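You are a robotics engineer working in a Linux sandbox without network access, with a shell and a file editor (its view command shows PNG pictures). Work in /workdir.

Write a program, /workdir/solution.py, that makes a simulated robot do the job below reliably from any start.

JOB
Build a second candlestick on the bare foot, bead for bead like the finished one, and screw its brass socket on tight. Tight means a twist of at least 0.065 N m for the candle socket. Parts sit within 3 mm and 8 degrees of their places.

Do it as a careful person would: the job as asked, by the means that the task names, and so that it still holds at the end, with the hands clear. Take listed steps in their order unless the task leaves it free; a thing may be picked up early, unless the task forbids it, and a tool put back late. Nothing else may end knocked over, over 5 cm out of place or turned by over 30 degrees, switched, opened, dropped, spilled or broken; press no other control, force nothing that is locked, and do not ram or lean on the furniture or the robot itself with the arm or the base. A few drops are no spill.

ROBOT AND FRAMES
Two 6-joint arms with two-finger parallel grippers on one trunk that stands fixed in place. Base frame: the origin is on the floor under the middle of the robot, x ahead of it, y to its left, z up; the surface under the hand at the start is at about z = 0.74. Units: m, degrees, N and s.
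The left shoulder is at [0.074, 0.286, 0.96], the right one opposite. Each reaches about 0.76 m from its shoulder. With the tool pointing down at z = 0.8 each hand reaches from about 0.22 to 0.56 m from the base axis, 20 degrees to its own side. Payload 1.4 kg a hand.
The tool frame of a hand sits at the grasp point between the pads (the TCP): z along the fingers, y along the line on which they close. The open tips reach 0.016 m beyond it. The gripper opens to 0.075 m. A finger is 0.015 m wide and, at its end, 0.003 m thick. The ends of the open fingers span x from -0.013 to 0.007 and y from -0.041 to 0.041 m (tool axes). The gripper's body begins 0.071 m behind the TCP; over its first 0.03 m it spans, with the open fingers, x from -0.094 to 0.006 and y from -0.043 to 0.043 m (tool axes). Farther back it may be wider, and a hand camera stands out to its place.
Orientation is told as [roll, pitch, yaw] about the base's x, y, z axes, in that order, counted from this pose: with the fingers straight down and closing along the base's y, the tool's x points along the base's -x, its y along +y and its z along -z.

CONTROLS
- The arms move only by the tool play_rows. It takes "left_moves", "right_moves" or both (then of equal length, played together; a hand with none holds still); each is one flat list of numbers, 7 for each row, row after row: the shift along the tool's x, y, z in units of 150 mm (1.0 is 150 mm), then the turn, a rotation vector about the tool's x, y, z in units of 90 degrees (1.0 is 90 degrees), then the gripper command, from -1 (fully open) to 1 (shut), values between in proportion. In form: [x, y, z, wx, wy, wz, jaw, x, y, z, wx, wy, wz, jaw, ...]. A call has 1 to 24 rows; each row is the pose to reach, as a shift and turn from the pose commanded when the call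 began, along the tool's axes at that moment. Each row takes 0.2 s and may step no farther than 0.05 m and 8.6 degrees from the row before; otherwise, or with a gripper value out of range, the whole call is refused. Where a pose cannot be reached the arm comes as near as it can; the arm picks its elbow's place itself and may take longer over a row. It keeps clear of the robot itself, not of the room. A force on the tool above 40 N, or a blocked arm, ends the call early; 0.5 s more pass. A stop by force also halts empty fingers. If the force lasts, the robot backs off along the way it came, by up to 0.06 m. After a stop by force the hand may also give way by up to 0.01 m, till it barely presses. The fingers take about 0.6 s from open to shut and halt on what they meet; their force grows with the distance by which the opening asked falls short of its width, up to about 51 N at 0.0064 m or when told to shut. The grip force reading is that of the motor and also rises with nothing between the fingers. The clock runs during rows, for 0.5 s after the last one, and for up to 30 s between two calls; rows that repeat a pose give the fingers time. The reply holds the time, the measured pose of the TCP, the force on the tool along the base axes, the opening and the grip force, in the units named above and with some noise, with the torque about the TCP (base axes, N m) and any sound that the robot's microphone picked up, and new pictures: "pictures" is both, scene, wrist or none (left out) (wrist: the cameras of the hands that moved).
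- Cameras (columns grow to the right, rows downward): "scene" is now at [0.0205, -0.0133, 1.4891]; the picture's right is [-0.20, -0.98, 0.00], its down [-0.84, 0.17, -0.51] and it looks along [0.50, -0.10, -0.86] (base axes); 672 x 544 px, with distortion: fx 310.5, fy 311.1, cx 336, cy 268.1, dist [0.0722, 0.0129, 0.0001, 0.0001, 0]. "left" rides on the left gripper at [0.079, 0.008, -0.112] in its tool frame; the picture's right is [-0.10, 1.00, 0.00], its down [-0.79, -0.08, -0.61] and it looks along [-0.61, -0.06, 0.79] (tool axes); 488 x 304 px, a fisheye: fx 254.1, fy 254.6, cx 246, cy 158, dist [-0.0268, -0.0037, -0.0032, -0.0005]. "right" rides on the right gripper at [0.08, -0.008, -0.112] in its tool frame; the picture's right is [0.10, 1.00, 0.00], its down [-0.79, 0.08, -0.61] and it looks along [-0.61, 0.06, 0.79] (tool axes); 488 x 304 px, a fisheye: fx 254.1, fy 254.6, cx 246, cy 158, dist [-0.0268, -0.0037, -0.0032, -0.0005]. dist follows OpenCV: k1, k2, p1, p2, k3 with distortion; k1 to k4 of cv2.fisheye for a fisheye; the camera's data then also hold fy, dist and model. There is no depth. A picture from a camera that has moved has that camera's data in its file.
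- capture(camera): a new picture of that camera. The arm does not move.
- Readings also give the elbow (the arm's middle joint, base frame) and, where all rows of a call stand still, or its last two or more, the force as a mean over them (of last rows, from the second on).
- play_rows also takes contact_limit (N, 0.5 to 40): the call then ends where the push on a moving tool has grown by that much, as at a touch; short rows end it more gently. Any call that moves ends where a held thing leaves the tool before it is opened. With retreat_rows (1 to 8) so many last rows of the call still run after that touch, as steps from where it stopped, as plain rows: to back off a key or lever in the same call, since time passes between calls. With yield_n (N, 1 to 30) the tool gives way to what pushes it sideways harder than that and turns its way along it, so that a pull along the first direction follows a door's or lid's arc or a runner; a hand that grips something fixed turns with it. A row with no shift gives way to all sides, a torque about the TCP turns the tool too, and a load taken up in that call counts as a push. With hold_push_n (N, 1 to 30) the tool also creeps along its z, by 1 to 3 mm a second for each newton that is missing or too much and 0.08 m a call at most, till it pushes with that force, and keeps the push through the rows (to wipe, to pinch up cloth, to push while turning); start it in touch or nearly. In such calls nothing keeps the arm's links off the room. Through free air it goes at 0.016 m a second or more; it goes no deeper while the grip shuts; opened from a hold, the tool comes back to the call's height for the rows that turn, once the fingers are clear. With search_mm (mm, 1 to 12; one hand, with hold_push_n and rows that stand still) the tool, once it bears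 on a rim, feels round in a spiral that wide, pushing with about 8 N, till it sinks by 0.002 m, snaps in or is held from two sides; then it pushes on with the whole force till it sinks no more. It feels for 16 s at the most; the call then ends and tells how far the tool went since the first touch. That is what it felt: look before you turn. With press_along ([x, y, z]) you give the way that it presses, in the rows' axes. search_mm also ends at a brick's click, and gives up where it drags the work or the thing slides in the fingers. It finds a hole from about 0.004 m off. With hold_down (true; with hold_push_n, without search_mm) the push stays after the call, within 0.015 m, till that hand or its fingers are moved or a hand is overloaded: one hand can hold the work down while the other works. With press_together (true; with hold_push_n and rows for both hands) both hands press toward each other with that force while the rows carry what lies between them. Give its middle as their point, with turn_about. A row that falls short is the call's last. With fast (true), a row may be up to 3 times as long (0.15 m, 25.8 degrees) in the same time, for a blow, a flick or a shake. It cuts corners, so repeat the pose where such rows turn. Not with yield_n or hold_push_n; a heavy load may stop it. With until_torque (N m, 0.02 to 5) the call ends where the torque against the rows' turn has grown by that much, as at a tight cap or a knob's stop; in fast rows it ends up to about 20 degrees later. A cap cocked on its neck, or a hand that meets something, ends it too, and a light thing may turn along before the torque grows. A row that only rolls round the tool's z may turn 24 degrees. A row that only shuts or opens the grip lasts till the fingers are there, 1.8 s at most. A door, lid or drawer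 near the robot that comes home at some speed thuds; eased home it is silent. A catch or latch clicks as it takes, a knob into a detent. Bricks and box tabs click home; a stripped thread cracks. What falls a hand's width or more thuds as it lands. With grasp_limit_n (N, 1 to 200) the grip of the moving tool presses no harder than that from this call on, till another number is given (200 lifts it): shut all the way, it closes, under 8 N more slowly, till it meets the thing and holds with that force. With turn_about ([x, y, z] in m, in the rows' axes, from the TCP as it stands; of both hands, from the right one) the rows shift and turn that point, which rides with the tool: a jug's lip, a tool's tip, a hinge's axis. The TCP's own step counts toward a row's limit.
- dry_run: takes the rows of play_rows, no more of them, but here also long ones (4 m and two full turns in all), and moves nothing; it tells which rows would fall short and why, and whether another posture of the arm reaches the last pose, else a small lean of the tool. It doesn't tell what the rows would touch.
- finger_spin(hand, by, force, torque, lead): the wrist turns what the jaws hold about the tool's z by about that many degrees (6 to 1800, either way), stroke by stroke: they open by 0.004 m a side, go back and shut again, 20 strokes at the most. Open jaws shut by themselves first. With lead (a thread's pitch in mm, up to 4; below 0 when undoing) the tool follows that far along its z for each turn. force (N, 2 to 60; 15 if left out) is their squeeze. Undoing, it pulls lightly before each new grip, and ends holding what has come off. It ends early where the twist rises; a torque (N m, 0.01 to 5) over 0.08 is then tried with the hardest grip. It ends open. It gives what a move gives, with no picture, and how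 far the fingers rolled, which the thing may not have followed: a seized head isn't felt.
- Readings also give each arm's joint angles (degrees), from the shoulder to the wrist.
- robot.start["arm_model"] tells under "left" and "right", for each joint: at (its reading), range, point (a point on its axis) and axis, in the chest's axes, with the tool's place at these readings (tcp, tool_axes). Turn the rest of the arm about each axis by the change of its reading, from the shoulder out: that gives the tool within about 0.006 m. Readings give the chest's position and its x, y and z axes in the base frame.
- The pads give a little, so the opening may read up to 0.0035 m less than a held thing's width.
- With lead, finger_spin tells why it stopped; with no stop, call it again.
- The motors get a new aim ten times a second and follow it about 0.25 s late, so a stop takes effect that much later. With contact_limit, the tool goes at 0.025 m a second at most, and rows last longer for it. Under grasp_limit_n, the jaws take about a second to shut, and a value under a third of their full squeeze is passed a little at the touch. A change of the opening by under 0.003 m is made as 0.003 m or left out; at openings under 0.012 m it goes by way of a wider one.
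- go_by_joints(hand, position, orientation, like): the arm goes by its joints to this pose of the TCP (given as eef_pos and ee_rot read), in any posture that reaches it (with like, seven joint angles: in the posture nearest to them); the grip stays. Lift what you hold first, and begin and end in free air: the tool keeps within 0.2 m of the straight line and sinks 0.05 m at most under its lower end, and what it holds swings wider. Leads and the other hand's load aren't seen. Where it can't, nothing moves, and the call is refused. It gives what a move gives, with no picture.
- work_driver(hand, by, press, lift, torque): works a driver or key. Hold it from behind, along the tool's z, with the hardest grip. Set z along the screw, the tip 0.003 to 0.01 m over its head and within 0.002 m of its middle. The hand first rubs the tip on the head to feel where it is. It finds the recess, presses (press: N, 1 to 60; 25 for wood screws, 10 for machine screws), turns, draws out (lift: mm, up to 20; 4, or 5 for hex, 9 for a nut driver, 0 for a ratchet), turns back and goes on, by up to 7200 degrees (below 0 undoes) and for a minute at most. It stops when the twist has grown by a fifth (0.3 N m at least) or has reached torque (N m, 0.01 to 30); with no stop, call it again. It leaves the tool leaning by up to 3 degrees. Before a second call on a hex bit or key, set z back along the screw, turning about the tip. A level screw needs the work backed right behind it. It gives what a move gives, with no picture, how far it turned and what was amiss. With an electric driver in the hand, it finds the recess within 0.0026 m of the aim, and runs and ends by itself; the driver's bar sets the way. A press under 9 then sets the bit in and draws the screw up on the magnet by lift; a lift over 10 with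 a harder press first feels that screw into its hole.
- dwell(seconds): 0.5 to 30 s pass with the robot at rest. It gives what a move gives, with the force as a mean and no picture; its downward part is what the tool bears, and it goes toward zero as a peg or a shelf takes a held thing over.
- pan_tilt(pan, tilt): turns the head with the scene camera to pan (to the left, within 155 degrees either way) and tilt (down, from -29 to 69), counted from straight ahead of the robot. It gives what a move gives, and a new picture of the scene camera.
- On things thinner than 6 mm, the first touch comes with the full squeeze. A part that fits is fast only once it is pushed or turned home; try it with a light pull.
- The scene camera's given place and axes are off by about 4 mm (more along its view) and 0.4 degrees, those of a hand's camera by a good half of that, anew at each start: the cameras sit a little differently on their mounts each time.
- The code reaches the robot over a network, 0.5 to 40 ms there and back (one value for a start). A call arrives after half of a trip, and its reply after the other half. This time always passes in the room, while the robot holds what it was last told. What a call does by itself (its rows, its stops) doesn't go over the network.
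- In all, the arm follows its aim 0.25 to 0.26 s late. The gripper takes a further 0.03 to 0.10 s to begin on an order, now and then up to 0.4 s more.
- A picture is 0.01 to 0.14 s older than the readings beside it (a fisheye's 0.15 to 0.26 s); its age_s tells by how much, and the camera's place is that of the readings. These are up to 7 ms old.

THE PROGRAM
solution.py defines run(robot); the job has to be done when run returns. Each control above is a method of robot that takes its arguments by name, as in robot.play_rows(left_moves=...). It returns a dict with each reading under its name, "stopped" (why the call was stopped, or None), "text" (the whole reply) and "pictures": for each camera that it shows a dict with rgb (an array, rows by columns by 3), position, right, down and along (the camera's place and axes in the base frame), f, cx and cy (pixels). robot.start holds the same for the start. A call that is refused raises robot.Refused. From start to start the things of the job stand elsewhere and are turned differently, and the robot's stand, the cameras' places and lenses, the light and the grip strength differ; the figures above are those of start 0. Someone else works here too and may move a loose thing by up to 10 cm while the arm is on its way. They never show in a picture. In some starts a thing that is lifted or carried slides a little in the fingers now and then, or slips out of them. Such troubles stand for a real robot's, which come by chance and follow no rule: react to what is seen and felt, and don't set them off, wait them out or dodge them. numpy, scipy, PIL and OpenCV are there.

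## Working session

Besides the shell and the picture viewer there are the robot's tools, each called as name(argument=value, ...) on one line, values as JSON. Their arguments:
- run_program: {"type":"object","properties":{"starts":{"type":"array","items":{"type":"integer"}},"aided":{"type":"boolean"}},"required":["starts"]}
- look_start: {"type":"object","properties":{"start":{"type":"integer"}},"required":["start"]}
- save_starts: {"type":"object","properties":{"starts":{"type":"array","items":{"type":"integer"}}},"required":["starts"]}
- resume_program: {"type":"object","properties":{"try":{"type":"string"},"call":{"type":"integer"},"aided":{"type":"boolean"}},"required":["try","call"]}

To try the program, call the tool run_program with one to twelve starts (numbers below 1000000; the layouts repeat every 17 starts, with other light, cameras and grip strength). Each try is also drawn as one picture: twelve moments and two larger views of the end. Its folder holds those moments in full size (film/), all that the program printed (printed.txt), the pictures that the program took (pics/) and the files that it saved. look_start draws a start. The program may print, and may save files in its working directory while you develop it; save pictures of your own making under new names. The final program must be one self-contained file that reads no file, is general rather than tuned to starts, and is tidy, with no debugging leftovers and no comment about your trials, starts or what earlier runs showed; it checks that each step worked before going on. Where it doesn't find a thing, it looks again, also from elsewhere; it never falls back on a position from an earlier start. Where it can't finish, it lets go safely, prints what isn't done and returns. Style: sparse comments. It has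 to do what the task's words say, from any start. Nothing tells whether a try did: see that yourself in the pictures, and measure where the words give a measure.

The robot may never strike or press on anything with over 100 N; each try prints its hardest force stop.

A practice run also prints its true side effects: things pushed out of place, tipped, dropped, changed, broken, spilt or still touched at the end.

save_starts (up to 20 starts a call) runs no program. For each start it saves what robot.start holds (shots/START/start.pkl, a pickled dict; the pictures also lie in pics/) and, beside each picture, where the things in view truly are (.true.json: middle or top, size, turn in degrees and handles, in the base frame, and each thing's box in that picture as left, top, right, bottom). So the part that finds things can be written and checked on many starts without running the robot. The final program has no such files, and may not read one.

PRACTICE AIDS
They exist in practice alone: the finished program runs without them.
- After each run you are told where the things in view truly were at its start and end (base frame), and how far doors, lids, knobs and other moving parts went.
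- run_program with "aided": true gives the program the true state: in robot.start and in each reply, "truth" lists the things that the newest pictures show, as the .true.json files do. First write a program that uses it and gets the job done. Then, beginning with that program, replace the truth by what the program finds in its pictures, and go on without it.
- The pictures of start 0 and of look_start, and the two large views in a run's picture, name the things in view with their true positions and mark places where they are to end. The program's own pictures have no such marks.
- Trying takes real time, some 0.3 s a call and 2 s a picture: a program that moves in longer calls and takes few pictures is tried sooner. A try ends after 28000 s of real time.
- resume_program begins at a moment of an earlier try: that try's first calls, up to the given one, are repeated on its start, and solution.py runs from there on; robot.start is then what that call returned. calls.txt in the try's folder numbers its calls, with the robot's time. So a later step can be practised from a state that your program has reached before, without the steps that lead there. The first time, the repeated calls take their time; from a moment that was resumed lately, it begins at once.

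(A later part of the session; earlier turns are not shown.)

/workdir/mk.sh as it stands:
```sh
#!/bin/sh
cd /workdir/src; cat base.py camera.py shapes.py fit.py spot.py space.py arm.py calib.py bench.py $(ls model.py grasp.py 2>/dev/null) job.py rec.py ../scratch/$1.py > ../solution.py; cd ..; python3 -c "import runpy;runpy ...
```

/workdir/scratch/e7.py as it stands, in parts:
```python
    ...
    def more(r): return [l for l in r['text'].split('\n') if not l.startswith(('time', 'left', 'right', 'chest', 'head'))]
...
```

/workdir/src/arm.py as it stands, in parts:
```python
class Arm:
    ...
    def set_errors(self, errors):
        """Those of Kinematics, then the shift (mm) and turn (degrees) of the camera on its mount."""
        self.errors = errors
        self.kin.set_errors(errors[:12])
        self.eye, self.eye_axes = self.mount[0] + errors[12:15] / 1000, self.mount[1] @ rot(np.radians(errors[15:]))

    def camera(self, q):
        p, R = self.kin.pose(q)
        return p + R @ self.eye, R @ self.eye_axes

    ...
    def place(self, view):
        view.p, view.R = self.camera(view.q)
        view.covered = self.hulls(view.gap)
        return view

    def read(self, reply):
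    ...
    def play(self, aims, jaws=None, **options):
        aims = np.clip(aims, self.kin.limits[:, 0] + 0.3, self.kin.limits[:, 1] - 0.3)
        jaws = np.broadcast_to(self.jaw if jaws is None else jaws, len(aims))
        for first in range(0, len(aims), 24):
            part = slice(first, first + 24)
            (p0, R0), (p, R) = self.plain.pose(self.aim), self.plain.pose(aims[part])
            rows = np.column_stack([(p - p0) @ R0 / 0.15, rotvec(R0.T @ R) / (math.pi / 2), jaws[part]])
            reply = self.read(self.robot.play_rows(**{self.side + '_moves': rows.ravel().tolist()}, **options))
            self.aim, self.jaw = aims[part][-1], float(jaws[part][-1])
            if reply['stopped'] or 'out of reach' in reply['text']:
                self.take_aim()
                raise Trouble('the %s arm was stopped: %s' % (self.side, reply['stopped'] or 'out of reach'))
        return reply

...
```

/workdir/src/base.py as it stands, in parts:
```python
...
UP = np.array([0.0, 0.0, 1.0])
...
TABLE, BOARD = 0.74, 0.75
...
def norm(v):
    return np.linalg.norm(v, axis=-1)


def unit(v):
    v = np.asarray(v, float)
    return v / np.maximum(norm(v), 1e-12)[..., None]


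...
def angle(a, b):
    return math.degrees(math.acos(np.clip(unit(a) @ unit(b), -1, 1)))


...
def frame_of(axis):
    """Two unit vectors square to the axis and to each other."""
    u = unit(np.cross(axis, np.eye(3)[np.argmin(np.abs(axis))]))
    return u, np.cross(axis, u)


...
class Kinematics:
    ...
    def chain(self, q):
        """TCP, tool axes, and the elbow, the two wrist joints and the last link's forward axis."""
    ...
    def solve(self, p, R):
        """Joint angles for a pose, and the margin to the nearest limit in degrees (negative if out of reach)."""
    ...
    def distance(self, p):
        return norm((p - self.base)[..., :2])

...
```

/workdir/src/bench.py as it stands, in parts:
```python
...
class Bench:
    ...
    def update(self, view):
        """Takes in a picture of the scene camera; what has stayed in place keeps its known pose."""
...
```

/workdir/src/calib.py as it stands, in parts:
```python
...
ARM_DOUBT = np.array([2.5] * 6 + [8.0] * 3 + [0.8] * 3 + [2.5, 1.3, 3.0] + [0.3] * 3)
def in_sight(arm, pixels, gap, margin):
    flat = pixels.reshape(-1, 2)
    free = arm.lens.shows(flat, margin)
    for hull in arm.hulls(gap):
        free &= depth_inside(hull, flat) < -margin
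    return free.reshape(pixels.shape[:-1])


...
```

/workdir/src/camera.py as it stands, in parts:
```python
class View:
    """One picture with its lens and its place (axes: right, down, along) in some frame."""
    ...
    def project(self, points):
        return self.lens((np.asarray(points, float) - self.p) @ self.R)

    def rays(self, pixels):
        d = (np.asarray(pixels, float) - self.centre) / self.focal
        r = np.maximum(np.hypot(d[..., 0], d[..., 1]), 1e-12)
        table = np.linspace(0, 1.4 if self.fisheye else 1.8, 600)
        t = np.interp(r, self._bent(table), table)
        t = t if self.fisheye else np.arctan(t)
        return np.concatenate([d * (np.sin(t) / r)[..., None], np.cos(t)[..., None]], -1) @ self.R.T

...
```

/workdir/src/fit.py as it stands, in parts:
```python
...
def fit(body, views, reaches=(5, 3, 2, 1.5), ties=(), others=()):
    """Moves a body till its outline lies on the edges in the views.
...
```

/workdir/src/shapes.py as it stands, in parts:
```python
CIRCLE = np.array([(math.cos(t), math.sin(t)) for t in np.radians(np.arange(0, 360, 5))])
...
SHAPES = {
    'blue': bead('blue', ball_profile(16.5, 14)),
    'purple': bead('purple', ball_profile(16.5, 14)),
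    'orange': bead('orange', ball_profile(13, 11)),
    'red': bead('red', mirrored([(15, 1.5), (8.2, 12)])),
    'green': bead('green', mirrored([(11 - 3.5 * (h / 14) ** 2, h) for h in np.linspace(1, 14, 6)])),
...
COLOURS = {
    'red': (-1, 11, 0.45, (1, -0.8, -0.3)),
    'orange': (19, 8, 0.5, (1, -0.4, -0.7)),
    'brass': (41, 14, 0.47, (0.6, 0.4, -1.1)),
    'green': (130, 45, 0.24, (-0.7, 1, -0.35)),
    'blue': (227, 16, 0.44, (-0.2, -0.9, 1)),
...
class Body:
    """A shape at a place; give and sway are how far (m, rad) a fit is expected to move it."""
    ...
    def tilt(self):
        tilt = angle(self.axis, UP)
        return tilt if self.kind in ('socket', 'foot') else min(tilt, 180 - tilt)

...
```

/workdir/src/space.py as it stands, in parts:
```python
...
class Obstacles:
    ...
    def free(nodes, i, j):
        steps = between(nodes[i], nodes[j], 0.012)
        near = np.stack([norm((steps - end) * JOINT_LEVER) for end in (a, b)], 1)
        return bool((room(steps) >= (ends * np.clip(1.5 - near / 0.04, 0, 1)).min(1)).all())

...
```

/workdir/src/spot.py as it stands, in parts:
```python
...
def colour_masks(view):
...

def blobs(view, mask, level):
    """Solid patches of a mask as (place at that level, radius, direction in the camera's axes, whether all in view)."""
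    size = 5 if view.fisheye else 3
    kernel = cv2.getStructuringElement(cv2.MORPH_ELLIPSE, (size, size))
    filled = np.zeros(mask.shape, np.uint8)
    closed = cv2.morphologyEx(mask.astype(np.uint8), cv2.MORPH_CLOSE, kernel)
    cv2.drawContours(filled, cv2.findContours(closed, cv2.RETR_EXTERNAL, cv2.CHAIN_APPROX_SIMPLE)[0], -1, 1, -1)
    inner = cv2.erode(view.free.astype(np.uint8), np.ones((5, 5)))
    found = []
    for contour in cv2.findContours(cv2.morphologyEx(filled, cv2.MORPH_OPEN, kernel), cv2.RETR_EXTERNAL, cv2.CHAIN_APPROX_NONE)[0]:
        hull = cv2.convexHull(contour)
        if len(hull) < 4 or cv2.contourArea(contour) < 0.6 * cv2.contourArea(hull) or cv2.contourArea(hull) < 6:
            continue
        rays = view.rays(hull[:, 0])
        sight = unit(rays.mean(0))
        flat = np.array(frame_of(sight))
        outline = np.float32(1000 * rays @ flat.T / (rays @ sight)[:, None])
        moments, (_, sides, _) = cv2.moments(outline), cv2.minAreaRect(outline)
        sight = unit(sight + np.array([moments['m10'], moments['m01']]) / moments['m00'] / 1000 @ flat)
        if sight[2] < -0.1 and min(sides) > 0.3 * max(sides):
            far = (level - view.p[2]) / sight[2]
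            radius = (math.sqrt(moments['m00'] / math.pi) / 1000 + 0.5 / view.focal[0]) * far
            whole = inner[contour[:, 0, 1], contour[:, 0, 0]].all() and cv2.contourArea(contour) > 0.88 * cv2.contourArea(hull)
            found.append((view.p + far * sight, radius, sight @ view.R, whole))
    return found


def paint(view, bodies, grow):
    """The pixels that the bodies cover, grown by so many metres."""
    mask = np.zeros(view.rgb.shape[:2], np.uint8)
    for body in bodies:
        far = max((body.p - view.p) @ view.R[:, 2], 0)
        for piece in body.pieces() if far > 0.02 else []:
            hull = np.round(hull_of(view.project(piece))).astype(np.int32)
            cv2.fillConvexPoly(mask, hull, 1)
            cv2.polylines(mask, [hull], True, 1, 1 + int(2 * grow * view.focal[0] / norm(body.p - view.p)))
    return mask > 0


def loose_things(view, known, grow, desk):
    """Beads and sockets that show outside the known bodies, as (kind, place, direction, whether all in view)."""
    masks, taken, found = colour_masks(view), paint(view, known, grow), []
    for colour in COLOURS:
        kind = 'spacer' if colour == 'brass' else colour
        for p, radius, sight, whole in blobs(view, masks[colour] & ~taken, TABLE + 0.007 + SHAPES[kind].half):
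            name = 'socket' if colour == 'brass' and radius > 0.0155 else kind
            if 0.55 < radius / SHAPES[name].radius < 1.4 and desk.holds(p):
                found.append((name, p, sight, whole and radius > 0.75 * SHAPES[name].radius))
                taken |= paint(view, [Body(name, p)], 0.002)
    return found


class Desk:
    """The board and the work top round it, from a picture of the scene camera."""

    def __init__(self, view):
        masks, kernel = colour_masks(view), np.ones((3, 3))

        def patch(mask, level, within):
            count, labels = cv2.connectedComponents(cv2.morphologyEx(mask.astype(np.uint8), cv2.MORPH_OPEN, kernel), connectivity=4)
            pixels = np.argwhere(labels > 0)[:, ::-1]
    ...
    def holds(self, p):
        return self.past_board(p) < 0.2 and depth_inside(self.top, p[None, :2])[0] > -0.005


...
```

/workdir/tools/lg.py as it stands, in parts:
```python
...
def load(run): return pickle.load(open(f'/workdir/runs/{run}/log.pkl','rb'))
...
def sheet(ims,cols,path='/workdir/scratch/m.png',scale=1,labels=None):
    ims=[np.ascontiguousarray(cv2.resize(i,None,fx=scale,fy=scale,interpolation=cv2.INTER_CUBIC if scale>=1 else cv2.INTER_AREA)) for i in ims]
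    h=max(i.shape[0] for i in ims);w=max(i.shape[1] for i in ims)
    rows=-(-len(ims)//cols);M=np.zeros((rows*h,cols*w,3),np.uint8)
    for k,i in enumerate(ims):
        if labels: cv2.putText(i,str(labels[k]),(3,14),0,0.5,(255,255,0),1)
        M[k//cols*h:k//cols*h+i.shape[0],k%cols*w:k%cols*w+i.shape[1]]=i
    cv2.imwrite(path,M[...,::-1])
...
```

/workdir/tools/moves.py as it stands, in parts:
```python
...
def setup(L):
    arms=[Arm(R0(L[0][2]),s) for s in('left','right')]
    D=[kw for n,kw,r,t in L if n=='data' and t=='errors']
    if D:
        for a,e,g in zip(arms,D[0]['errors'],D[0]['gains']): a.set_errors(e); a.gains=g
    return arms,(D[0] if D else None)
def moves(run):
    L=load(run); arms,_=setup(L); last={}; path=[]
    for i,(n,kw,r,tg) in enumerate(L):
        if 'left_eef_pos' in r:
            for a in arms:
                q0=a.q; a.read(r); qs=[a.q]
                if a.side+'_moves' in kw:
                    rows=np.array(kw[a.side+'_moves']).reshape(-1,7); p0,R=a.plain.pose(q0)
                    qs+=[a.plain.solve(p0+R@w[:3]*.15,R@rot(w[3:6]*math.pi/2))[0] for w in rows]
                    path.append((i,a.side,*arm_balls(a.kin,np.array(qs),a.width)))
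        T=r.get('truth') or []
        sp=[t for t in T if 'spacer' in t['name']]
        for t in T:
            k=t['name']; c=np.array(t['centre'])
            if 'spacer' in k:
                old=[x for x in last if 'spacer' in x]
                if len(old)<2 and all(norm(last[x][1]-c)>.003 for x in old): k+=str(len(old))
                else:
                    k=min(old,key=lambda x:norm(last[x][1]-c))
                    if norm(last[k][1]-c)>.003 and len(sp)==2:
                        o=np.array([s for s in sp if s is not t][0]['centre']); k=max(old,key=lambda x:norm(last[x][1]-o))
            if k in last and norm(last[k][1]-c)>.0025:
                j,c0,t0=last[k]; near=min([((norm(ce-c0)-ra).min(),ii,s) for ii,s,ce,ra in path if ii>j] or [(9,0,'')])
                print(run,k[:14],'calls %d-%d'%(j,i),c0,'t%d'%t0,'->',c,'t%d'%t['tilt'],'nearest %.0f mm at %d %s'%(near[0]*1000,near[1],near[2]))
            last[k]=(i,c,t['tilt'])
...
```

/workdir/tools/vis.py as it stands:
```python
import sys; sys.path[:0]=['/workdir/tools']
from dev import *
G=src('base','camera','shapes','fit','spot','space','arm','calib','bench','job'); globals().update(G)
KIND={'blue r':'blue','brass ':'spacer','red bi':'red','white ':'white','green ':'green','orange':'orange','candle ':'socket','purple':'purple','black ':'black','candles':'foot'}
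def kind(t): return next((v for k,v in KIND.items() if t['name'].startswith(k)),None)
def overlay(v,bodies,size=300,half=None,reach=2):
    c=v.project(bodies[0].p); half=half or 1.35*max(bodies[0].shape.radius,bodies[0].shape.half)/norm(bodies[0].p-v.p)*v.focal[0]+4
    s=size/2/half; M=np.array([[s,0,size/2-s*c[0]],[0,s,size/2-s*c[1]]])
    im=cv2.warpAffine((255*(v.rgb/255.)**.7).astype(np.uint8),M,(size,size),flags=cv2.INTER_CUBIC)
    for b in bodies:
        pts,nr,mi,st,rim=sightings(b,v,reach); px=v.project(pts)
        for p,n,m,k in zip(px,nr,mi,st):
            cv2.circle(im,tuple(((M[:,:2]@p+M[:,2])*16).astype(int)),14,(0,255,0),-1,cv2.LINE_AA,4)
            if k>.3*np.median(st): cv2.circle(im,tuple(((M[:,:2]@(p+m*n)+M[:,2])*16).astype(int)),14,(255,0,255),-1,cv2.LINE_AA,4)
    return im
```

```bash
cd /workdir
python3 - <<'E'
s=open('/workdir/src/spot.py').read()
a=s.index('def blobs'); b=s.index('def paint')
s=s[:a]+'''class Patch:
    """A solid patch of colour: the rays to its hull, the ray to its middle and its radius as an angle."""

    def __init__(self, view, hull, whole):
        self.view, self.rays, self.whole = view, view.rays(hull), whole
        sight = unit(self.rays.mean(0))
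        flat = np.array(frame_of(sight))
        outline = np.float32(1000 * self.rays @ flat.T / (self.rays @ sight)[:, None])
        moments, (_, sides, _) = cv2.moments(outline), cv2.minAreaRect(outline)
        self.sight = unit(sight + np.array([moments['m10'], moments['m01']]) / moments['m00'] / 1000 @ flat)
        self.spread = math.sqrt(moments['m00'] / math.pi) / 1000 + 0.5 / view.focal[0]
        self.squat = min(sides) > 0.3 * max(sides)

    def at(self, level):
        """Its place and radius if it lies at that height."""
        far = (level - self.view.p[2]) / min(self.sight[2], -0.01)
        return self.view.p + far * self.sight, self.spread * far


def patches(view, mask):
    size = 5 if view.fisheye else 3
    kernel = cv2.getStructuringElement(cv2.MORPH_ELLIPSE, (size, size))
    filled = np.zeros(mask.shape, np.uint8)
    closed = cv2.morphologyEx(mask.astype(np.uint8), cv2.MORPH_CLOSE, kernel)
    cv2.drawContours(filled, cv2.findContours(closed, cv2.RETR_EXTERNAL, cv2.CHAIN_APPROX_SIMPLE)[0], -1, 1, -1)
    inner = cv2.erode(view.free.astype(np.uint8), np.ones((5, 5)))
    found = []
    for contour in cv2.findContours(cv2.morphologyEx(filled, cv2.MORPH_OPEN, kernel), cv2.RETR_EXTERNAL, cv2.CHAIN_APPROX_NONE)[0]:
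        hull = cv2.convexHull(contour)
        if len(hull) >= 4 and cv2.contourArea(hull) >= 6:
            solid = cv2.contourArea(contour) / cv2.contourArea(hull)
            whole = inner[contour[:, 0, 1], contour[:, 0, 0]].all() and solid > 0.88
            found += [Patch(view, hull[:, 0], whole)] if solid > 0.6 else []
    return [patch for patch in found if patch.squat and patch.sight[2] < -0.1]


'''+s[b:]
a=s.index('def loose_things'); b=s.index('class Desk')
s=s[:a]+'''def loose_things(view, known, grow, desk):
    """Beads and sockets that show outside the known bodies, as (kind, place, direction, whether all in view)."""
    masks, taken, found = colour_masks(view), paint(view, known, grow), []
    for colour in COLOURS:
        for patch in patches(view, masks[colour] & ~taken):
            kind = colour if colour != 'brass' else 'socket' if patch.at(BOARD)[1] > 0.0157 else 'spacer'
            shape = SHAPES[kind]
            p, radius = patch.at(desk.level(patch.at(BOARD + shape.half)[0]) + shape.half)
            if 0.55 < radius / shape.radius < 1.4 and desk.holds(p):
                found.append((kind, p, patch.sight @ view.R, patch.whole and radius > 0.75 * shape.radius))
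                taken |= paint(view, [Body(kind, p)], 0.002)
    return found


'''+s[b:]
open('/workdir/src/spot.py','w').write(s)
E
cat > src/pose.py <<'E'


def spread_axes(count):
    z = 1 - 2 * (np.arange(count) + 0.5) / count
    turn = np.arange(count) * math.pi * (3 - math.sqrt(5))
    return np.column_stack([np.sqrt(1 - z * z) * np.cos(turn), np.sqrt(1 - z * z) * np.sin(turn), z])


def opening_marks(body, view, axes):
    """For each of the axes, how well the openings that it would show are borne out by dark spots."""
    level = cv2.GaussianBlur(view.light @ np.float32(np.array(COLOURS[body.shape.colour][3]) + 0.3), (0, 0), 1.0)
    side = unit(np.cross(axes, [0.6, 0.8, 0.01]))
    ring = CIRCLE[::9] @ np.stack([side, np.cross(axes, side)], 1)
    marks = 0
    for radius, height in body.shape.openings:
        centres = body.p + height * axes
        at = np.float32(view.project(np.concatenate([centres[:, None], centres[:, None] + (radius + 0.003) * ring], 1)))
        shades = cv2.remap(level, at[..., 0], at[..., 1], cv2.INTER_LINEAR)
        round_it = np.sort(shades[:, 1:], 1)[:, 1]
        facing = (unit(view.p - centres) * axes).sum(1) * np.sign(height)
        dark = np.clip((round_it - shades[:, 0]) / np.maximum(np.median(shades[:, 1:], 1), 0.02), -0.2, 0.7)
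        marks = marks + np.clip((facing - 0.25) / 0.25, 0, 1) * (dark - 0.2)
    return marks


def likely_axes(body, found):
    """Axes of the body that suit the outlines of its patches and their dark spots, the best first."""
    axes = spread_axes(1600)[:1600 if body.kind == 'socket' else 800]
    shifts = np.column_stack([CIRCLE[::2], np.ones(len(CIRCLE[::2]))])
    costs = 0
    for patch in found:
        ways = CIRCLE[::2] @ np.array(frame_of(patch.sight))
        seen = (patch.rays @ ways.T / (patch.rays @ patch.sight)[:, None]).max(0) * norm(body.p - patch.view.p)
        along, profile = axes @ ways.T, body.shape.profile[:, :, None, None]
        misses = seen - (profile[:, 0] * np.sqrt(1 - along ** 2) + profile[:, 1] * along).max(0)
        misses -= misses @ shifts @ np.linalg.pinv(shifts)
        costs = costs + np.log(1 + (misses ** 2).mean(1) / 0.0004 ** 2) - 2.5 * opening_marks(body, patch.view, axes)
    chosen = []
    for _ in range(3):
        chosen.append(axes[costs.argmin()])
        costs[(axes @ chosen[-1] if body.kind == 'socket' else np.abs(axes @ chosen[-1])) > 0.92] = np.inf
    return chosen


def patch_of(body, view, others):
    """The patch of the body's colour that lies nearest to where it should show."""
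    alike = [other for other in others if other.shape.colour == body.shape.colour or other.kind == 'stack']
    found = [(patch, *patch.at(body.p[2])) for patch in patches(view, colour_masks(view)[body.shape.colour] & ~paint(view, alike, 0.002))]
    found = [(norm(p - body.p), patch) for patch, p, radius in found if 0.55 < radius / body.shape.radius < 1.45]
    miss, patch = min(found, key=lambda pair: pair[0], default=(1, None))
    return patch if miss < 0.025 else None


def find_pose(body, views, others):
    """The place and axis of a loose part in close views, as a new body; None if it is not there any more."""
    found = [patch_of(body, view, others) for view in views]
    if found[-1] is None:
        return None
    found = [patch for patch in found if patch]
    rows = [np.eye(3) - np.outer(patch.sight, patch.sight) for patch in found]
    wanted = [row @ patch.view.p for row, patch in zip(rows, found)]
    p = np.linalg.lstsq(np.vstack(rows + [0.1 * UP]), np.concatenate(wanted + [[0.1 * body.p[2]]]), rcond=None)[0]
    views, trials = [patch.view for patch in found], []
    for axis in [UP] + likely_axes(Body(body.kind, p), found):
        trial = fit(Body(body.kind, p, axis, 0.004, 0.25), views, (6, 4, 2.5, 1.5) if body.kind == 'socket' else (4, 2.5, 1.5), others=others)
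        trial.merit = trial.score + 0.2 * np.mean([opening_marks(trial, view, trial.axis[None]) for view in views])
        trials.append(trial)
    return max(trials, key=lambda trial: trial.merit)
E
sed -i 's/fit.py spot.py space.py/fit.py spot.py pose.py space.py/' mk.sh; sed -i "s/'spot','space'/'spot','pose','space'/" tools/vis.py
cat > scratch/p1.py <<'E'
import sys,time; sys.path.insert(0,'/workdir/tools')
from moves import *
np.set_printoptions(precision=1)
def cases(run):
    L=load(run); arms,D=setup(L); out={}
    for (n,kw,r,t),(n2,kw2,_,_) in zip(L,L[1:]):
        if t=='close' and n!='data':
            a=[a for a in arms if a.side in r['pictures']][0]; a.read(r)
            w=View(r['pictures'][a.side],a.gains); w.arm,w.q,w.gap=a,a.q,a.width; a.place(w); w.truth=r['truth']
            out.setdefault(kw2['index'],[]).append(w)
    B=[Body(k,p) for k,p in D['bodies']]; desk=Desk.__new__(Desk); vars(desk).update(D['desk'])
    for b in B:
        if b.kind=='socket': b.p=b.p+(np.array([.02,0,1.49])-b.p)*.015/.73
    return B,out,desk,L
if __name__=='__main__':
  ims=[];lab=[];R={}
  for d in sorted(glob.glob('runs/01[56]_*')):
    B,out,desk,L=cases(d[5:]); rows=[]
    for i,views in out.items():
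        if i<2: continue
        b=B[i]; T=[t for t in views[-1].truth if kind(t)==b.kind]
        if not T: print(d,b.kind,'no truth'); continue
        t=min(T,key=lambda t:norm(b.p-t['centre'])); t0=time.time()
        f=find_pose(b,views,[x for x in B if x is not b]+[Body('stack',B[0].p)])
        if f is None: print(d[5:],b.kind,'gone; truly %.0f mm off'%(1000*norm(b.p-t['centre']))); continue
        tt=t['tilt'] if b.kind=='socket' else min(t['tilt'],180-t['tilt'])
        rows.append((b.kind,(f.p-t['centre'])*1000,tt,f.tilt(),f.score,f,views))
    g=np.median([r[1] for r in rows],0)*[1,1,0]
    for k,e,tt,ft,sc,f,views in rows:
        R.setdefault(k,[]).append([*(e-g),ft-tt,sc])
        if abs(tt-ft)>7 or norm(e-g)>3 or tt>3:
            bad=abs(tt-ft)>7 or norm(e-g)>3
            print(d[9:],k,e-g,'tilt %d/%d score %.2f'%(tt,ft,sc),len(views),'BAD'*int(bad))
            if bad: ims+=[overlay(v,[f],150) for v in views[:2]]; lab+=[d[14:]+k]*len(views[:2])
  for k,v in R.items(): v=np.array(v); print(k,len(v),'med',np.median(v[:,:4],0),'sd',v[:,:4].std(0),'score %.2f min %.2f'%(np.median(v[:,4]),v[:,4].min()))
  sheet(ims,8,labels=lab)
E
time python3 scratch/p1.py
```

```text
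start0 blue [2.9 0.4 2.2] tilt 0/9 score 0.46 2 BAD
start0 socket [2.5 0.3 6.2] tilt 49/43 score 0.16 2 BAD
start0 orange [-1.6 -1.6  4.8] tilt 0/6 score 0.54 2 BAD
start0 spacer [ 1.1 -1.9  6.1] tilt 0/1 score 0.54 2 BAD
start0 white [0.5 4.2 2.3] tilt 0/2 score 0.62 2 BAD
016_start35 green gone; truly 59 mm off
start35 red [-1.1 -3.2  3.1] tilt 0/1 score 0.62 2 BAD
start35 orange [-5.2 -2.6  5.5] tilt 0/3 score 0.58 2 BAD
start35 socket [ 0.7 -0.4  3.5] tilt 0/0 score 0.45 2 BAD
start35 spacer [-1.7  3.3  5.9] tilt 0/4 score 0.34 2 BAD
start35 blue [ 3.  0. -2.] tilt 68/68 score 0.48 2 BAD
start35 spacer [2.4 5.1 2.3] tilt 40/43 score 0.51 2 BAD
start37 blue [-0.2 -0.3 -3.7] tilt 67/67 score 0.82 2 BAD
start37 spacer [-2.6 -0.8 -2.3] tilt 35/40 score 0.33 2 BAD
start37 spacer [-1.3  1.6 -5. ] tilt 0/4 score 0.80 1 BAD
start37 socket [-3.  -1.1 -0.3] tilt 0/93 score 0.22 2 BAD
start37 white [ 1.4  1.9 -1.4] tilt 42/42 score 0.65 2 
start37 orange [ 0.9  3.1 -1. ] tilt 68/69 score 0.67 2 BAD
start39 socket [ 3.5  1.3 -2. ] tilt 0/4 score 0.37 2 BAD
start39 blue [-0.6 -2.7 -1.2] tilt 16/13 score 0.37 2 BAD
start39 spacer [ 5.2 -1.  -3.5] tilt 0/4 score 0.63 2 BAD
start39 red [ 5.6 -1.  -2.3] tilt 0/6 score 0.61 2 BAD
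start39 white [0.  0.9 0.1] tilt 40/40 score 0.83 2 
start41 blue [-1.6 -2.6  2.7] tilt 0/4 score 0.72 2 BAD
start41 red [ 2.5 -4.3  3.3] tilt 0/2 score 0.61 2 BAD
start41 socket [ 6.  -1.3  6.4] tilt 9/5 score 0.57 2 BAD
start41 orange [ 1.6 -2.1  6.4] tilt 0/3 score 0.66 2 BAD
start41 spacer [1.7 1.3 7.3] tilt 33/28 score 0.46 2 BAD
start41 spacer [-4.1  3.6 -0. ] tilt 0/3 score 0.50 2 BAD
start41 green [-3.2  6.1 -0.2] tilt 0/1 score 0.72 2 BAD
start41 white [-4.1  6.3 -1.1] tilt 0/14 score 0.43 2 BAD
016_start42 socket gone; truly 38 mm off
start42 spacer [ 0.  -1.5 -4.3] tilt 43/43 score 0.56 2 BAD
start42 orange [-3.9 -0.9  1.1] tilt 0/1 score 0.84 2 BAD
start42 spacer [-0.3  0.7 -3.3] tilt 0/3 score 0.57 2 BAD
016_start43 spacer gone; truly 68 mm off
start43 blue [-4.2  0.8 -1.5] tilt 0/0 score 0.63 2 BAD
start43 spacer [ 0.  -0.4  4.7] tilt 0/0 score 0.45 2 BAD
start43 red [ 0.3 -2.   4.1] tilt 0/4 score 0.36 2 BAD
start43 white [-1.   4.6 -0.3] tilt 0/2 score 0.55 2 BAD
start43 socket [0.6 7.4 2.4] tilt 0/1 score 0.78 1 BAD
start46 orange [ 2.3  0.9 -1.7] tilt 0/10 score 0.43 2 BAD
start46 blue [-3.3 -2.   2.8] tilt 0/3 score 0.39 2 BAD
start46 spacer [-1.4 -0.7 -3.9] tilt 33/33 score 0.60 2 BAD
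start46 green [ 6.4 -0.7 -0.9] tilt 90/82 score 0.37 2 BAD
start46 red [ 0.8  2.  -4.1] tilt 0/1 score 0.48 2 BAD
016_start48 orange gone; truly 81 mm off
start48 blue [-5.  -1.8  1. ] tilt 45/48 score 0.48 2 BAD
start48 red [ 0.  -0.4 -3.4] tilt 0/3 score 0.54 2 BAD
start48 spacer [-2.5  5.6  1.1] tilt 0/1 score 0.65 2 BAD
start50 orange [ 2.5 -1.6 -2. ] tilt 0/2 score 0.85 2 BAD
start50 spacer [ 0.   0.5 -0.2] tilt 35/32 score 0.42 2 
start50 socket [-0.2  0.  -4.8] tilt 42/94 score 0.54 2 BAD
start50 spacer [-3.5  4.2 -3. ] tilt 55/54 score 0.57 2 BAD
blue 10 med [-0.6 -0.1 -1.1  1.9] sd [2.6 1.4 2.2 3. ] score 0.48 min 0.37
socket 9 med [ 0.7  0.3 -0.2  2. ] sd [ 2.4  2.5  3.5 31.8] score 0.45 min 0.16
red 10 med [ 0.2 -1.1 -0.   2.2] sd [1.9 1.7 2.9 1.8] score 0.58 min 0.36
orange 9 med [ 0.9 -0.9  0.6  2.4] sd [2.6 1.7 3.1 2.8] score 0.66 min 0.43
green 9 med [ 0.3 -0.5 -0.2  1.7] sd [2.6 2.1 1.5 3.3] score 0.56 min 0.37
spacer 18 med [-0.4  0.7 -0.1  2.6] sd [2.2 2.3 3.7 2.9] score 0.55 min 0.33
white 9 med [-0.7  1.2  0.1  1.8] sd [1.5 2.1 1.4 4.1] score 0.55 min 0.43
real	0m13.315s
user	0m13.214s
sys	0m0.332s
```

View /workdir/scratch/m.png

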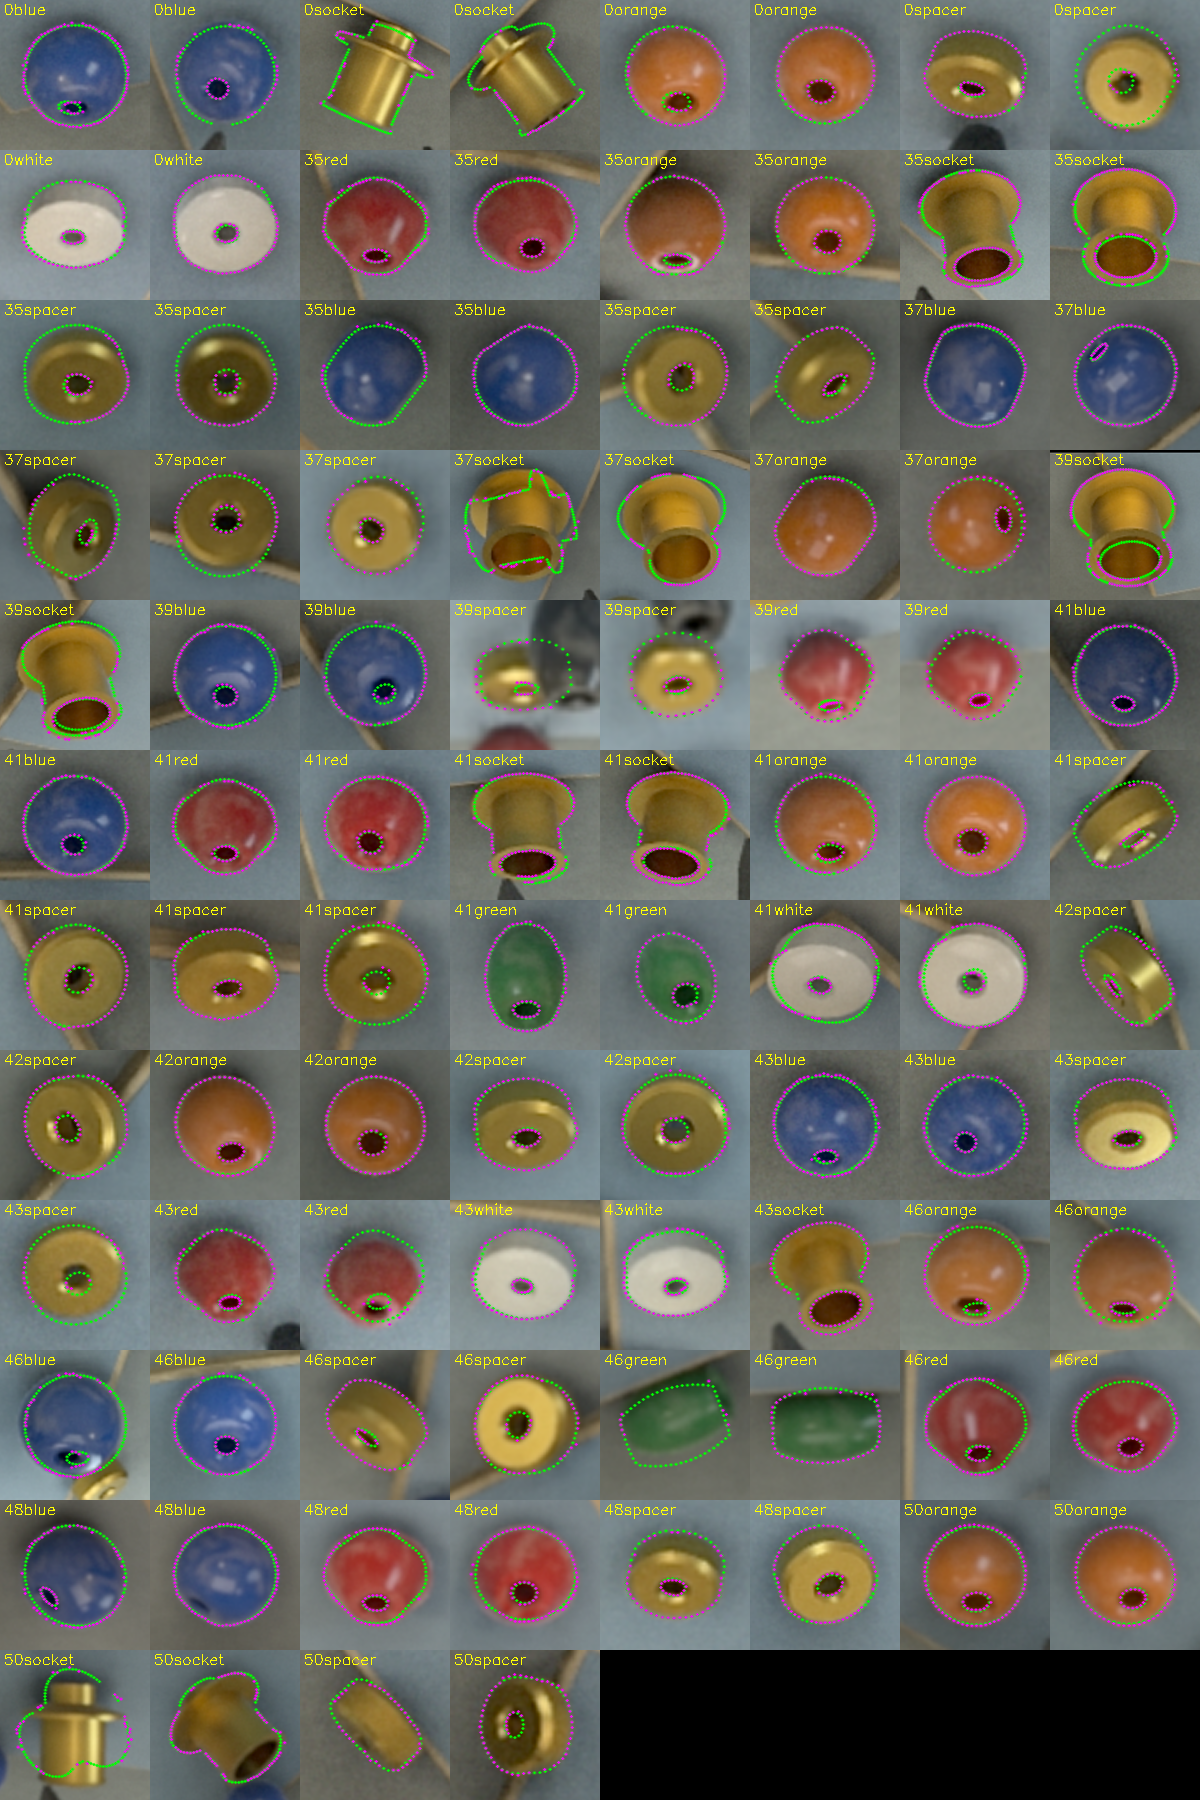

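```bash
cd /workdir && cat > scratch/p2.py <<'E'
# contour-fit bearings of upright beads in all wrist views -> cache
import sys,time,pickle; sys.path.insert(0,'/workdir/tools')
from moves import *
out={}
for d in sorted(glob.glob('runs/01[56]_*')):
    L=load(d[5:]); arms,D=setup(L); S=[]
    allT={}
    for i,(n,kw,r,t) in enumerate(L):
        for a in arms:
            if n=='play_rows' and a.side in (r.get('pictures') or {}):
                a.read(r); w=View(r['pictures'][a.side],a.gains); w.arm,w.q,w.gap=a,a.q,a.width; a.place(w)
                for th in r['truth']:
                    k=kind(th)
                    if k in(None,'foot','socket') or 3<th['tilt']<177: continue
                    b=Body(k,th['centre']); px=w.project(b.p)
                    if not in_sight(a,px[None],w.gap,25)[0] or norm(b.p-w.p)>.4: continue
                    pa=patch_of(b,w,[])
                    if pa is None or not pa.whole: continue
                    far=norm(b.p-w.p); f=fit(Body(k,w.p+far*pa.sight,UP,.003,.02),[w],(3,2,1.5))
                    if f.score>.6: S.append(dict(side=a.side,call=i,tag=t,q=a.q,kind=k,true=b.p,way=(f.p-w.p)@w.R,blob=pa.sight@w.R,score=f.score))
    out[d[5:]]=(S,D['errors']); print(d,len(S))
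pickle.dump(out,open('scratch/p2.pkl','wb'))
E
python3 scratch/p2.py; cat > scratch/p3.py <<'E'
import sys,time,pickle; sys.path.insert(0,'/workdir/tools')
from moves import *
np.set_printoptions(precision=1,linewidth=200)
C=pickle.load(open('scratch/p2.pkl','rb')); allr=[]
for run,(S,E) in C.items():
    st=pickle.load(open('shots/0/start.pkl','rb')); L=load(run); arms,D=setup(L)
    for a,e in zip(arms,E):
        s=[x for x in S if x['side']==a.side]; q=np.array([x['q'] for x in s]); P=np.array([x['true'] for x in s]); W=unit(np.array([x['way'] for x in s]))
        def res(x):
            a.set_errors(x*ARM_DOUBT); p,R=a.camera(q); return np.concatenate([((unit(((P-p)[:,None]@R)[:,0])-W)[:,:2]*254/.5).ravel(),x])
        r=least_squares(res,e/ARM_DOUBT,loss='soft_l1'); m=r.fun[:-18]*.5
        print(run[9:],a.side[0],len(s),'rms %.2f'%m.std(),r.x*ARM_DOUBT); print('       run-time        ',e)
        allr.append(r.x*ARM_DOUBT)
print(np.mean(allr,0)); print(np.std(allr,0))
E
python3 scratch/p3.py | cut -c1-170 | head -44
```

```text
runs/015_start0 76
runs/016_start35 62
runs/016_start37 45
runs/016_start39 52
runs/016_start41 70
runs/016_start42 82
runs/016_start43 73
runs/016_start46 69
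runs/016_start48 72
runs/016_start50 55
0 l 32 rms 0.66 [ -0.6   2.9  -0.8  -0.5  -1.7   1.2  -3.    6.1  -8.   -0.9  -1.5   0.1  -1.3   0.7 -11.6  -0.3   0.2   0. ]
       run-time         [-0.4  0.4  0.1 -0.6 -1.5  1.6 -0.9  6.1  2.6  0.5 -0.3  0.   2.5  1.8 -3.2 -0.5  0.1  0.1]
0 r 44 rms 0.96 [ 0.1  0.6  0.4 -0.1  1.2 -1.2  1.5  2.7 -5.2 -0.1 -1.   0.   0.6  0.7 -4.7 -0.1  0.2  0. ]
       run-time         [ 0.7 -1.8  1.8 -1.2  1.2 -0.8  5.9 -4.6 -1.6  0.2  0.3  0.1  3.3  0.3 -2.9 -0.4  0.4 -0.1]
35 l 21 rms 1.07 [-0.3  2.2  0.4 -0.1 -1.8 -0.2  6.2  3.6 -0.9  0.  -1.2  0.   0.2 -3.9 -6.1 -0.1 -0.   0.2]
       run-time         [-0.1  1.1 -1.3  1.8 -1.2  0.2 -2.   6.9 -8.1  0.1 -1.5  0.   2.6 -2.4  0.7 -0.   0.2  0.4]
35 r 41 rms 0.63 [-0.   0.6  0.9 -2.1 -0.3  1.2 -3.6 -1.  -0.6 -0.5 -0.9 -0.  -4.8  0.9 -0.5 -0.   0.1 -0. ]
       run-time         [-0.1 -2.   3.1 -4.2 -0.8  1.3 -4.6 -1.8 10.1 -1.3  0.6 -0.  -3.1  1.   1.9  0.1  0.  -0.1]
37 l 14 rms 0.42 [ -0.3   0.8   0.3  -3.4   0.3  -1.9 -10.   -4.6   0.6   0.2  -0.4   0.    1.7   0.9  -5.5   0.2  -0.   -0.1]
       run-time         [ 0.4  0.1  1.3 -4.   0.1 -1.3 -7.8 -0.7 -0.7  0.9 -1.9 -0.   5.5  0.3 -1.5 -0.4 -0.1  0.1]
37 r 31 rms 0.82 [ 0.9  1.  -0.3  2.5  2.5  1.7 10.   1.1 -5.  -0.5 -0.9  0.1 -0.  -0.5 -1.3 -0.1 -0.2 -0. ]
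       run-time         [ 1.  -0.1  0.9  1.2  2.2  2.2  9.6 -1.9 -6.4 -0.4 -0.9  0.1 -0.  -1.4  1.1 -0.2  0.1  0. ]
39 l 28 rms 0.88 [  0.5   0.5  -0.7  -3.9   1.8  -1.6 -21.4   0.2  -0.   -0.5  -0.4  -0.   -1.1  -0.9  -1.2  -0.1  -0.5  -0.1]
       run-time         [  0.6   0.6  -0.   -4.8   1.9  -1.3 -15.3   2.3  -0.6  -0.4  -0.9  -0.1  -1.4  -1.8  -0.8   0.2  -0.3   0. ]
39 r 24 rms 0.71 [-0.1  1.6  0.5 -0.5 -3.   0.1  1.7 -6.1 -7.2 -0.1 -2.3 -0.  -3.  -1.1 -3.7  0.5  0.1  0.2]
       run-time         [-0.1  0.7  1.6 -2.1 -2.9  0.1  7.5 -6.2  3.7 -0.4 -1.  -0.   1.8 -0.  -2.7 -0.1 -0.2 -0. ]
41 l 37 rms 0.88 [ 0.3  1.3  1.   0.6 -0.7  2.3 10.3  4.  -5.3 -0.5 -1.1 -0.  -4.3  1.1 -0.7  0.   0.1 -0.1]
       run-time         [-0.3 -1.7  2.3 -0.5 -0.9  1.9  6.6  3.  -0.4  1.3 -0.4  0.   1.8 -0.3  2.6 -0.8  0.3  0.1]
41 r 33 rms 0.60 [  0.3   1.1   0.4  -3.6   0.5   0.7 -12.   -0.8  -2.1  -0.1  -1.    0.   -1.1   0.  -10.5  -0.6   0.2   0.1]
       run-time         [-0.2 -2.7  1.9 -4.1  0.4  0.2 -7.7 -3.6  0.7  0.2  0.7 -0.  -0.2  0.6 -6.4 -0.5  0.2  0.1]
42 l 38 rms 0.90 [ -0.2   1.6  -1.5  -3.   -1.6   1.1 -17.2   4.4  -5.7  -0.2  -0.9   0.    0.4  -2.1  -4.1  -0.1   0.2   0.5]
       run-time         [ 0.3  0.4 -0.9 -3.3 -1.9  1.5 -9.4  3.   0.8  0.9 -0.4 -0.   3.7 -1.6 -1.9 -0.6  0.2  0.4]
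42 r 44 rms 0.93 [ 0.2  0.9  0.1  1.8  1.6 -0.1  6.4  3.9 -6.2 -0.1 -1.   0.  -1.4 -1.6 -4.   0.   0.1  0.2]
       run-time         [ 0.4 -0.3  0.1  1.8  1.7  0.3 11.3 -3.3 -4.   0.1  0.4  0.   1.3 -0.1 -3.5 -0.2 -0.2 -0.2]
43 l 20 rms 0.58 [-0.6  0.2 -0.1 -0.5 -1.7 -0.2 -8.  -1.  -2.   1.  -1.   0.1 -2.5 -0.4 -1.7 -0.   0.   0.1]
       run-time         [-0.3 -1.  -1.   1.  -1.7 -0.5 -2.1  3.3 -8.4  0.9 -0.5  0.   0.4 -0.4 -2.  -0.5 -0.3  0.2]
43 r 53 rms 1.34 [-0.8  0.9 -0.3  3.2 -3.8  1.2 12.4 -7.8 -4.4 -0.5 -0.3 -0.1 -0.6  0.  -2.3 -0.  -0.   0. ]
       run-time         [-1.6 -0.3 -0.4  3.9 -3.8  1.2 13.1 -8.4 -8.9 -0.3 -0.3 -0.2  2.1 -0.1 -1.7 -0.1 -0.1 -0.2]
46 l 42 rms 1.25 [-0.5  2.3  0.6  1.3 -1.8  6.5  9.6  5.8 -1.  -0.1 -1.9  0.  -1.3  1.8 -5.4  0.   0.1 -0.1]
       run-time         [-0.3 -0.1 -0.2  2.5 -1.8  6.8 11.   9.6 -7.1  0.5 -0.4  0.  -0.5 -0.5 -4.4  0.3  0.6  0.1]
46 r 27 rms 0.96 [-0.1  0.5  0.3 -1.7  0.5  0.9 -6.8  2.  -1.2 -0.5 -0.6 -0.  -0.3  1.  -2.9 -0.6 -0.  -0.1]
       run-time         [ 0.5  0.1  0.7 -2.2  0.3  0.9 -2.  -7.1  3.2 -0.5 -0.2  0.   0.6 -1.6 -1.7 -0.4  0.3  0.1]
48 l 33 rms 0.77 [-0.   0.8  1.  -1.2 -1.7 -0.2  4.3  4.5  2.8  0.2 -0.6  0.  -0.8 -0.6 -3.4  0.1  0.1  0.2]
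       run-time         [-0.   0.9  0.7 -1.4 -1.4 -0.6 -7.4  7.3  2.8  0.2 -0.8  0.   1.  -1.5 -0.1 -0.   0.3 -0. ]
48 r 39 rms 1.23 [ 0.6  1.   0.3  3.3  1.2 -2.5 16.  -1.4 -4.7  0.9 -0.8  0.1 -0.3  3.2 -6.1  0.8  0.  -0.2]
       run-time         [ 0.5 -0.2  1.1  2.7  0.9 -2.3  9.2 -2.3 -4.7  0.2 -0.6  0.1  3.7  1.6 -6.5  0.4  0.3 -0.2]
50 l 15 rms 0.73 [ 0.6  1.2  2.7  1.2  1.2  2.1 17.7 -4.5  2.8 -0.1 -2.2 -0.1 -0.2 -0.6 -3.   0.2 -0.1  0. ]
       run-time         [ 0.7  0.8  2.6  1.3  1.7  2.1  6.6 -4.1  0.9 -0.4 -1.4 -0.1  1.3 -0.6 -0.5  0.  -0.2  0.1]
50 r 40 rms 0.92 [-0.3  0.5  0.4  2.6 -0.6  2.2 13.2 -1.2 -6.9  0.1 -0.7 -0.  -3.9  1.2 -5.9  0.3  0.1  0. ]
       run-time         [ 0.2  0.4  0.1  2.6 -0.6  2.6  3.4 -5.4 -1.7 -0.4 -0.   0.   1.   0.9 -3.6 -0.5  0.1 -0.2]
[-0.   1.1  0.3 -0.2 -0.4  0.7  1.4  0.5 -3.  -0.1 -1.   0.  -1.2 -0.  -4.2 -0.   0.   0. ]
[ 0.4  0.7  0.8  2.2  1.7  1.9 10.9  3.9  3.2  0.4  0.5  0.   1.7  1.5  2.9  0.3  0.2  0.2]
```

```bash
cd /workdir && cat > scratch/p4.py <<'E'
import sys,time,pickle; sys.path.insert(0,'/workdir/tools')
from moves import *
np.set_printoptions(precision=2,linewidth=200)
C=pickle.load(open('scratch/p2.pkl','rb')); A=[]
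for run,(S,E) in C.items():
    L=load(run); arms,D=setup(L)
    for a,e in zip(arms,E):
        s=[x for x in S if x['side']==a.side]; q=np.array([x['q'] for x in s]); P=np.array([x['true'] for x in s]); W=unit(np.array([x['way'] for x in s]))
        lead=[]
        for x in s:
            # motion direction of each joint before the picture
            a.read(L[x['call']-2][2] if 'left_eef_pos' in L[x['call']-2][2] else L[x['call']-3][2]); lead.append(np.sign(x['q']-a.q))
        def miss(x,dq=0,q=q,P=P,W=W,a=a,dP=0):
            a.set_errors(x); p,R=a.camera(q+dq); return ((unit(((P+dP-p)[:,None]@R)[:,0])-W)[:,:2]*254).ravel()
        x=least_squares(lambda x:np.r_[miss(x*ARM_DOUBT)/.5,x],e/ARM_DOUBT,loss='soft_l1').x*ARM_DOUBT
        m=miss(x); J=np.stack([(miss(x+d)-m)/1e-3 for d in np.eye(18)*1e-3],1)
        ids=np.unique(P,axis=0,return_inverse=True)[1].ravel()
        JL=np.stack([(miss(x,dP=np.outer(ids==i,d)*1e-6)-m)/1e-3 for i in range(ids.max()+1) for d in np.eye(3)],1)
        F={}
        a.set_errors(x); p,R,(el,up,lo,fw)=a.kin.chain(q); qr=np.radians(q); b=a.kin.base
        com=p+R@[-.035,0,-.11]; out=unit((lo-b)*[1,1,0]); side=np.cross(UP,out)
        basis={'sin':np.sin(qr),'cos':np.cos(qr),'lin':qr,'dir':np.array(lead)}
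        for j in range(6):
            for k,v in basis.items(): F['q%d %s'%(j,k)]=J[:,j]*np.repeat(v[:,j],2)
        mid=(el+up)/2
        tau={1:(((el-b)*.5*1.2+(mid-b)*1.2+(up-b)*.6+(com-b)*1.2)*out).sum(1),2:(((mid-el)*1.2+(up-el)*.6+(com-el)*1.2)*out).sum(1),3:((com-up)*out).sum(1)*5,
             4:np.cross(com-lo,-UP*5).__mul__(fw).sum(1),5:(np.cross(com-lo,-UP*20)*R[...,2]).sum(1)}
        for j,v in tau.items():
            F['q%d tau'%j]=J[:,j]*np.repeat(v,2); F['q%d sgn'%j]=J[:,j]*np.repeat(np.tanh(v*10),2)
        for name in('upper','fore','wrist','offset'):
            setattr(a.kin,name,getattr(a.kin,name)+1e-6); F[name]=(miss(x)-m)/1e-3; setattr(a.kin,name,getattr(a.kin,name)-1e-6)
        for i in range(3):
            a.kin.hand[i]+=1e-6; F['hand%d'%i]=(miss(x)-m)/1e-3; a.kin.hand[i]-=1e-6
        F['focal']=(W[:,:2]*2.54).ravel(); F['k1']=(W[:,:2]*2.54*(W[:,:2]**2).sum(1)[:,None]).ravel()
        for i in range(3): F['camrot%d'%i]=J[:,15+i]
        F['beadz']=(miss(x,dP=UP*1e-6)-m)/1e-3
        A.append(dict(m=m-J@x,J=J,JL=JL,F=F,x=x,name=run[9:]+a.side[0]))
pickle.dump(A,open('scratch/p4.pkl','wb'))
E
python3 scratch/p4.py; cat > scratch/p5.py <<'E'
import sys,time,pickle; sys.path.insert(0,'/workdir/tools')
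from moves import *
np.set_printoptions(precision=2,linewidth=200)
A=pickle.load(open('scratch/p4.pkl','rb')); names=list(A[0]['F']); SIG=.45
def ev(own,shared,show=False):
    H=np.eye(len(shared))/100; g=np.zeros(len(shared)); tot=0; keep=[]
    for a in A:
        B=np.hstack([a['J']*ARM_DOUBT,a['JL']*.3]+[a['F'][n][:,None]*s for n,s in own.items()]); K=B@B.T+np.eye(len(B))*SIG**2; Ki=np.linalg.inv(K)
        X=np.array([a['F'][n] for n in shared]).reshape(len(shared),len(B)).T
        tot+=a['m']@Ki@a['m']+np.linalg.slogdet(K)[1]; H+=X.T@Ki@X; g+=X.T@Ki@a['m']; keep.append((B,Ki,X))
    c=-np.linalg.solve(H,g) if shared else np.zeros(0); tot+=g@c+ (np.linalg.slogdet(H*100)[1] if shared else 0)
    if show:
        print(dict(zip(shared,c.round(2)))); r=[];Z=[]
        for a,(B,Ki,X) in zip(A,keep):
            u=Ki@(a['m']+X@c); r.append(u*SIG**2); z=-B.T@u; Z.append(np.r_[z[:18]*ARM_DOUBT,z[len(z)-len(own):]*list(own.values())])
        print('rms',np.concatenate(r).std(),np.array([x.std() for x in r])); Z=np.array(Z); print('mean',Z.mean(0)); print('sd',Z.std(0)); return Z
    return tot
if __name__=='__main__':
  own={};shared=[];base=ev(own,shared); ev(own,shared,True)
  for it in range(9):
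    c=[(ev(own,shared+[n]),n,0) for n in names if n not in shared]+[(ev({**own,n:s},shared),n,s) for n in names if n not in own for s in(.3,1,4)]
    c.sort(); print([(round(v-base),n,s) for v,n,s in c[:5]]); base,n,s=c[0]
    if s: own[n]=s
    else: shared.append(n)
  ev(own,shared,True); print(own)
E
OMP_NUM_THREADS=1 python3 scratch/p5.py
```

```text
Traceback (most recent call last):
  File "/workdir/scratch/p4.py", line 12, in <module>
    a.read(L[x['call']-2][2] if 'left_eef_pos' in L[x['call']-2][2] else L[x['call']-3][2]); lead.append(np.sign(x['q']-a.q))
    ~~~~~~^^^^^^^^^^^^^^^^^^^^^^^^^^^^^^^^^^^^^^^^^^^^^^^^^^^^^^^^^^^^^^^^^^^^^^^^^^^^^^^^^
KeyError: 'right_eef_pos'
Traceback (most recent call last):
  File "/workdir/scratch/p5.py", line 4, in <module>
    A=pickle.load(open('scratch/p4.pkl','rb')); names=list(A[0]['F']); SIG=.45
                  ~~~~^^^^^^^^^^^^^^^^^^^^^^^
FileNotFoundError: [Errno 2] No such file or directory: 'scratch/p4.pkl'
```

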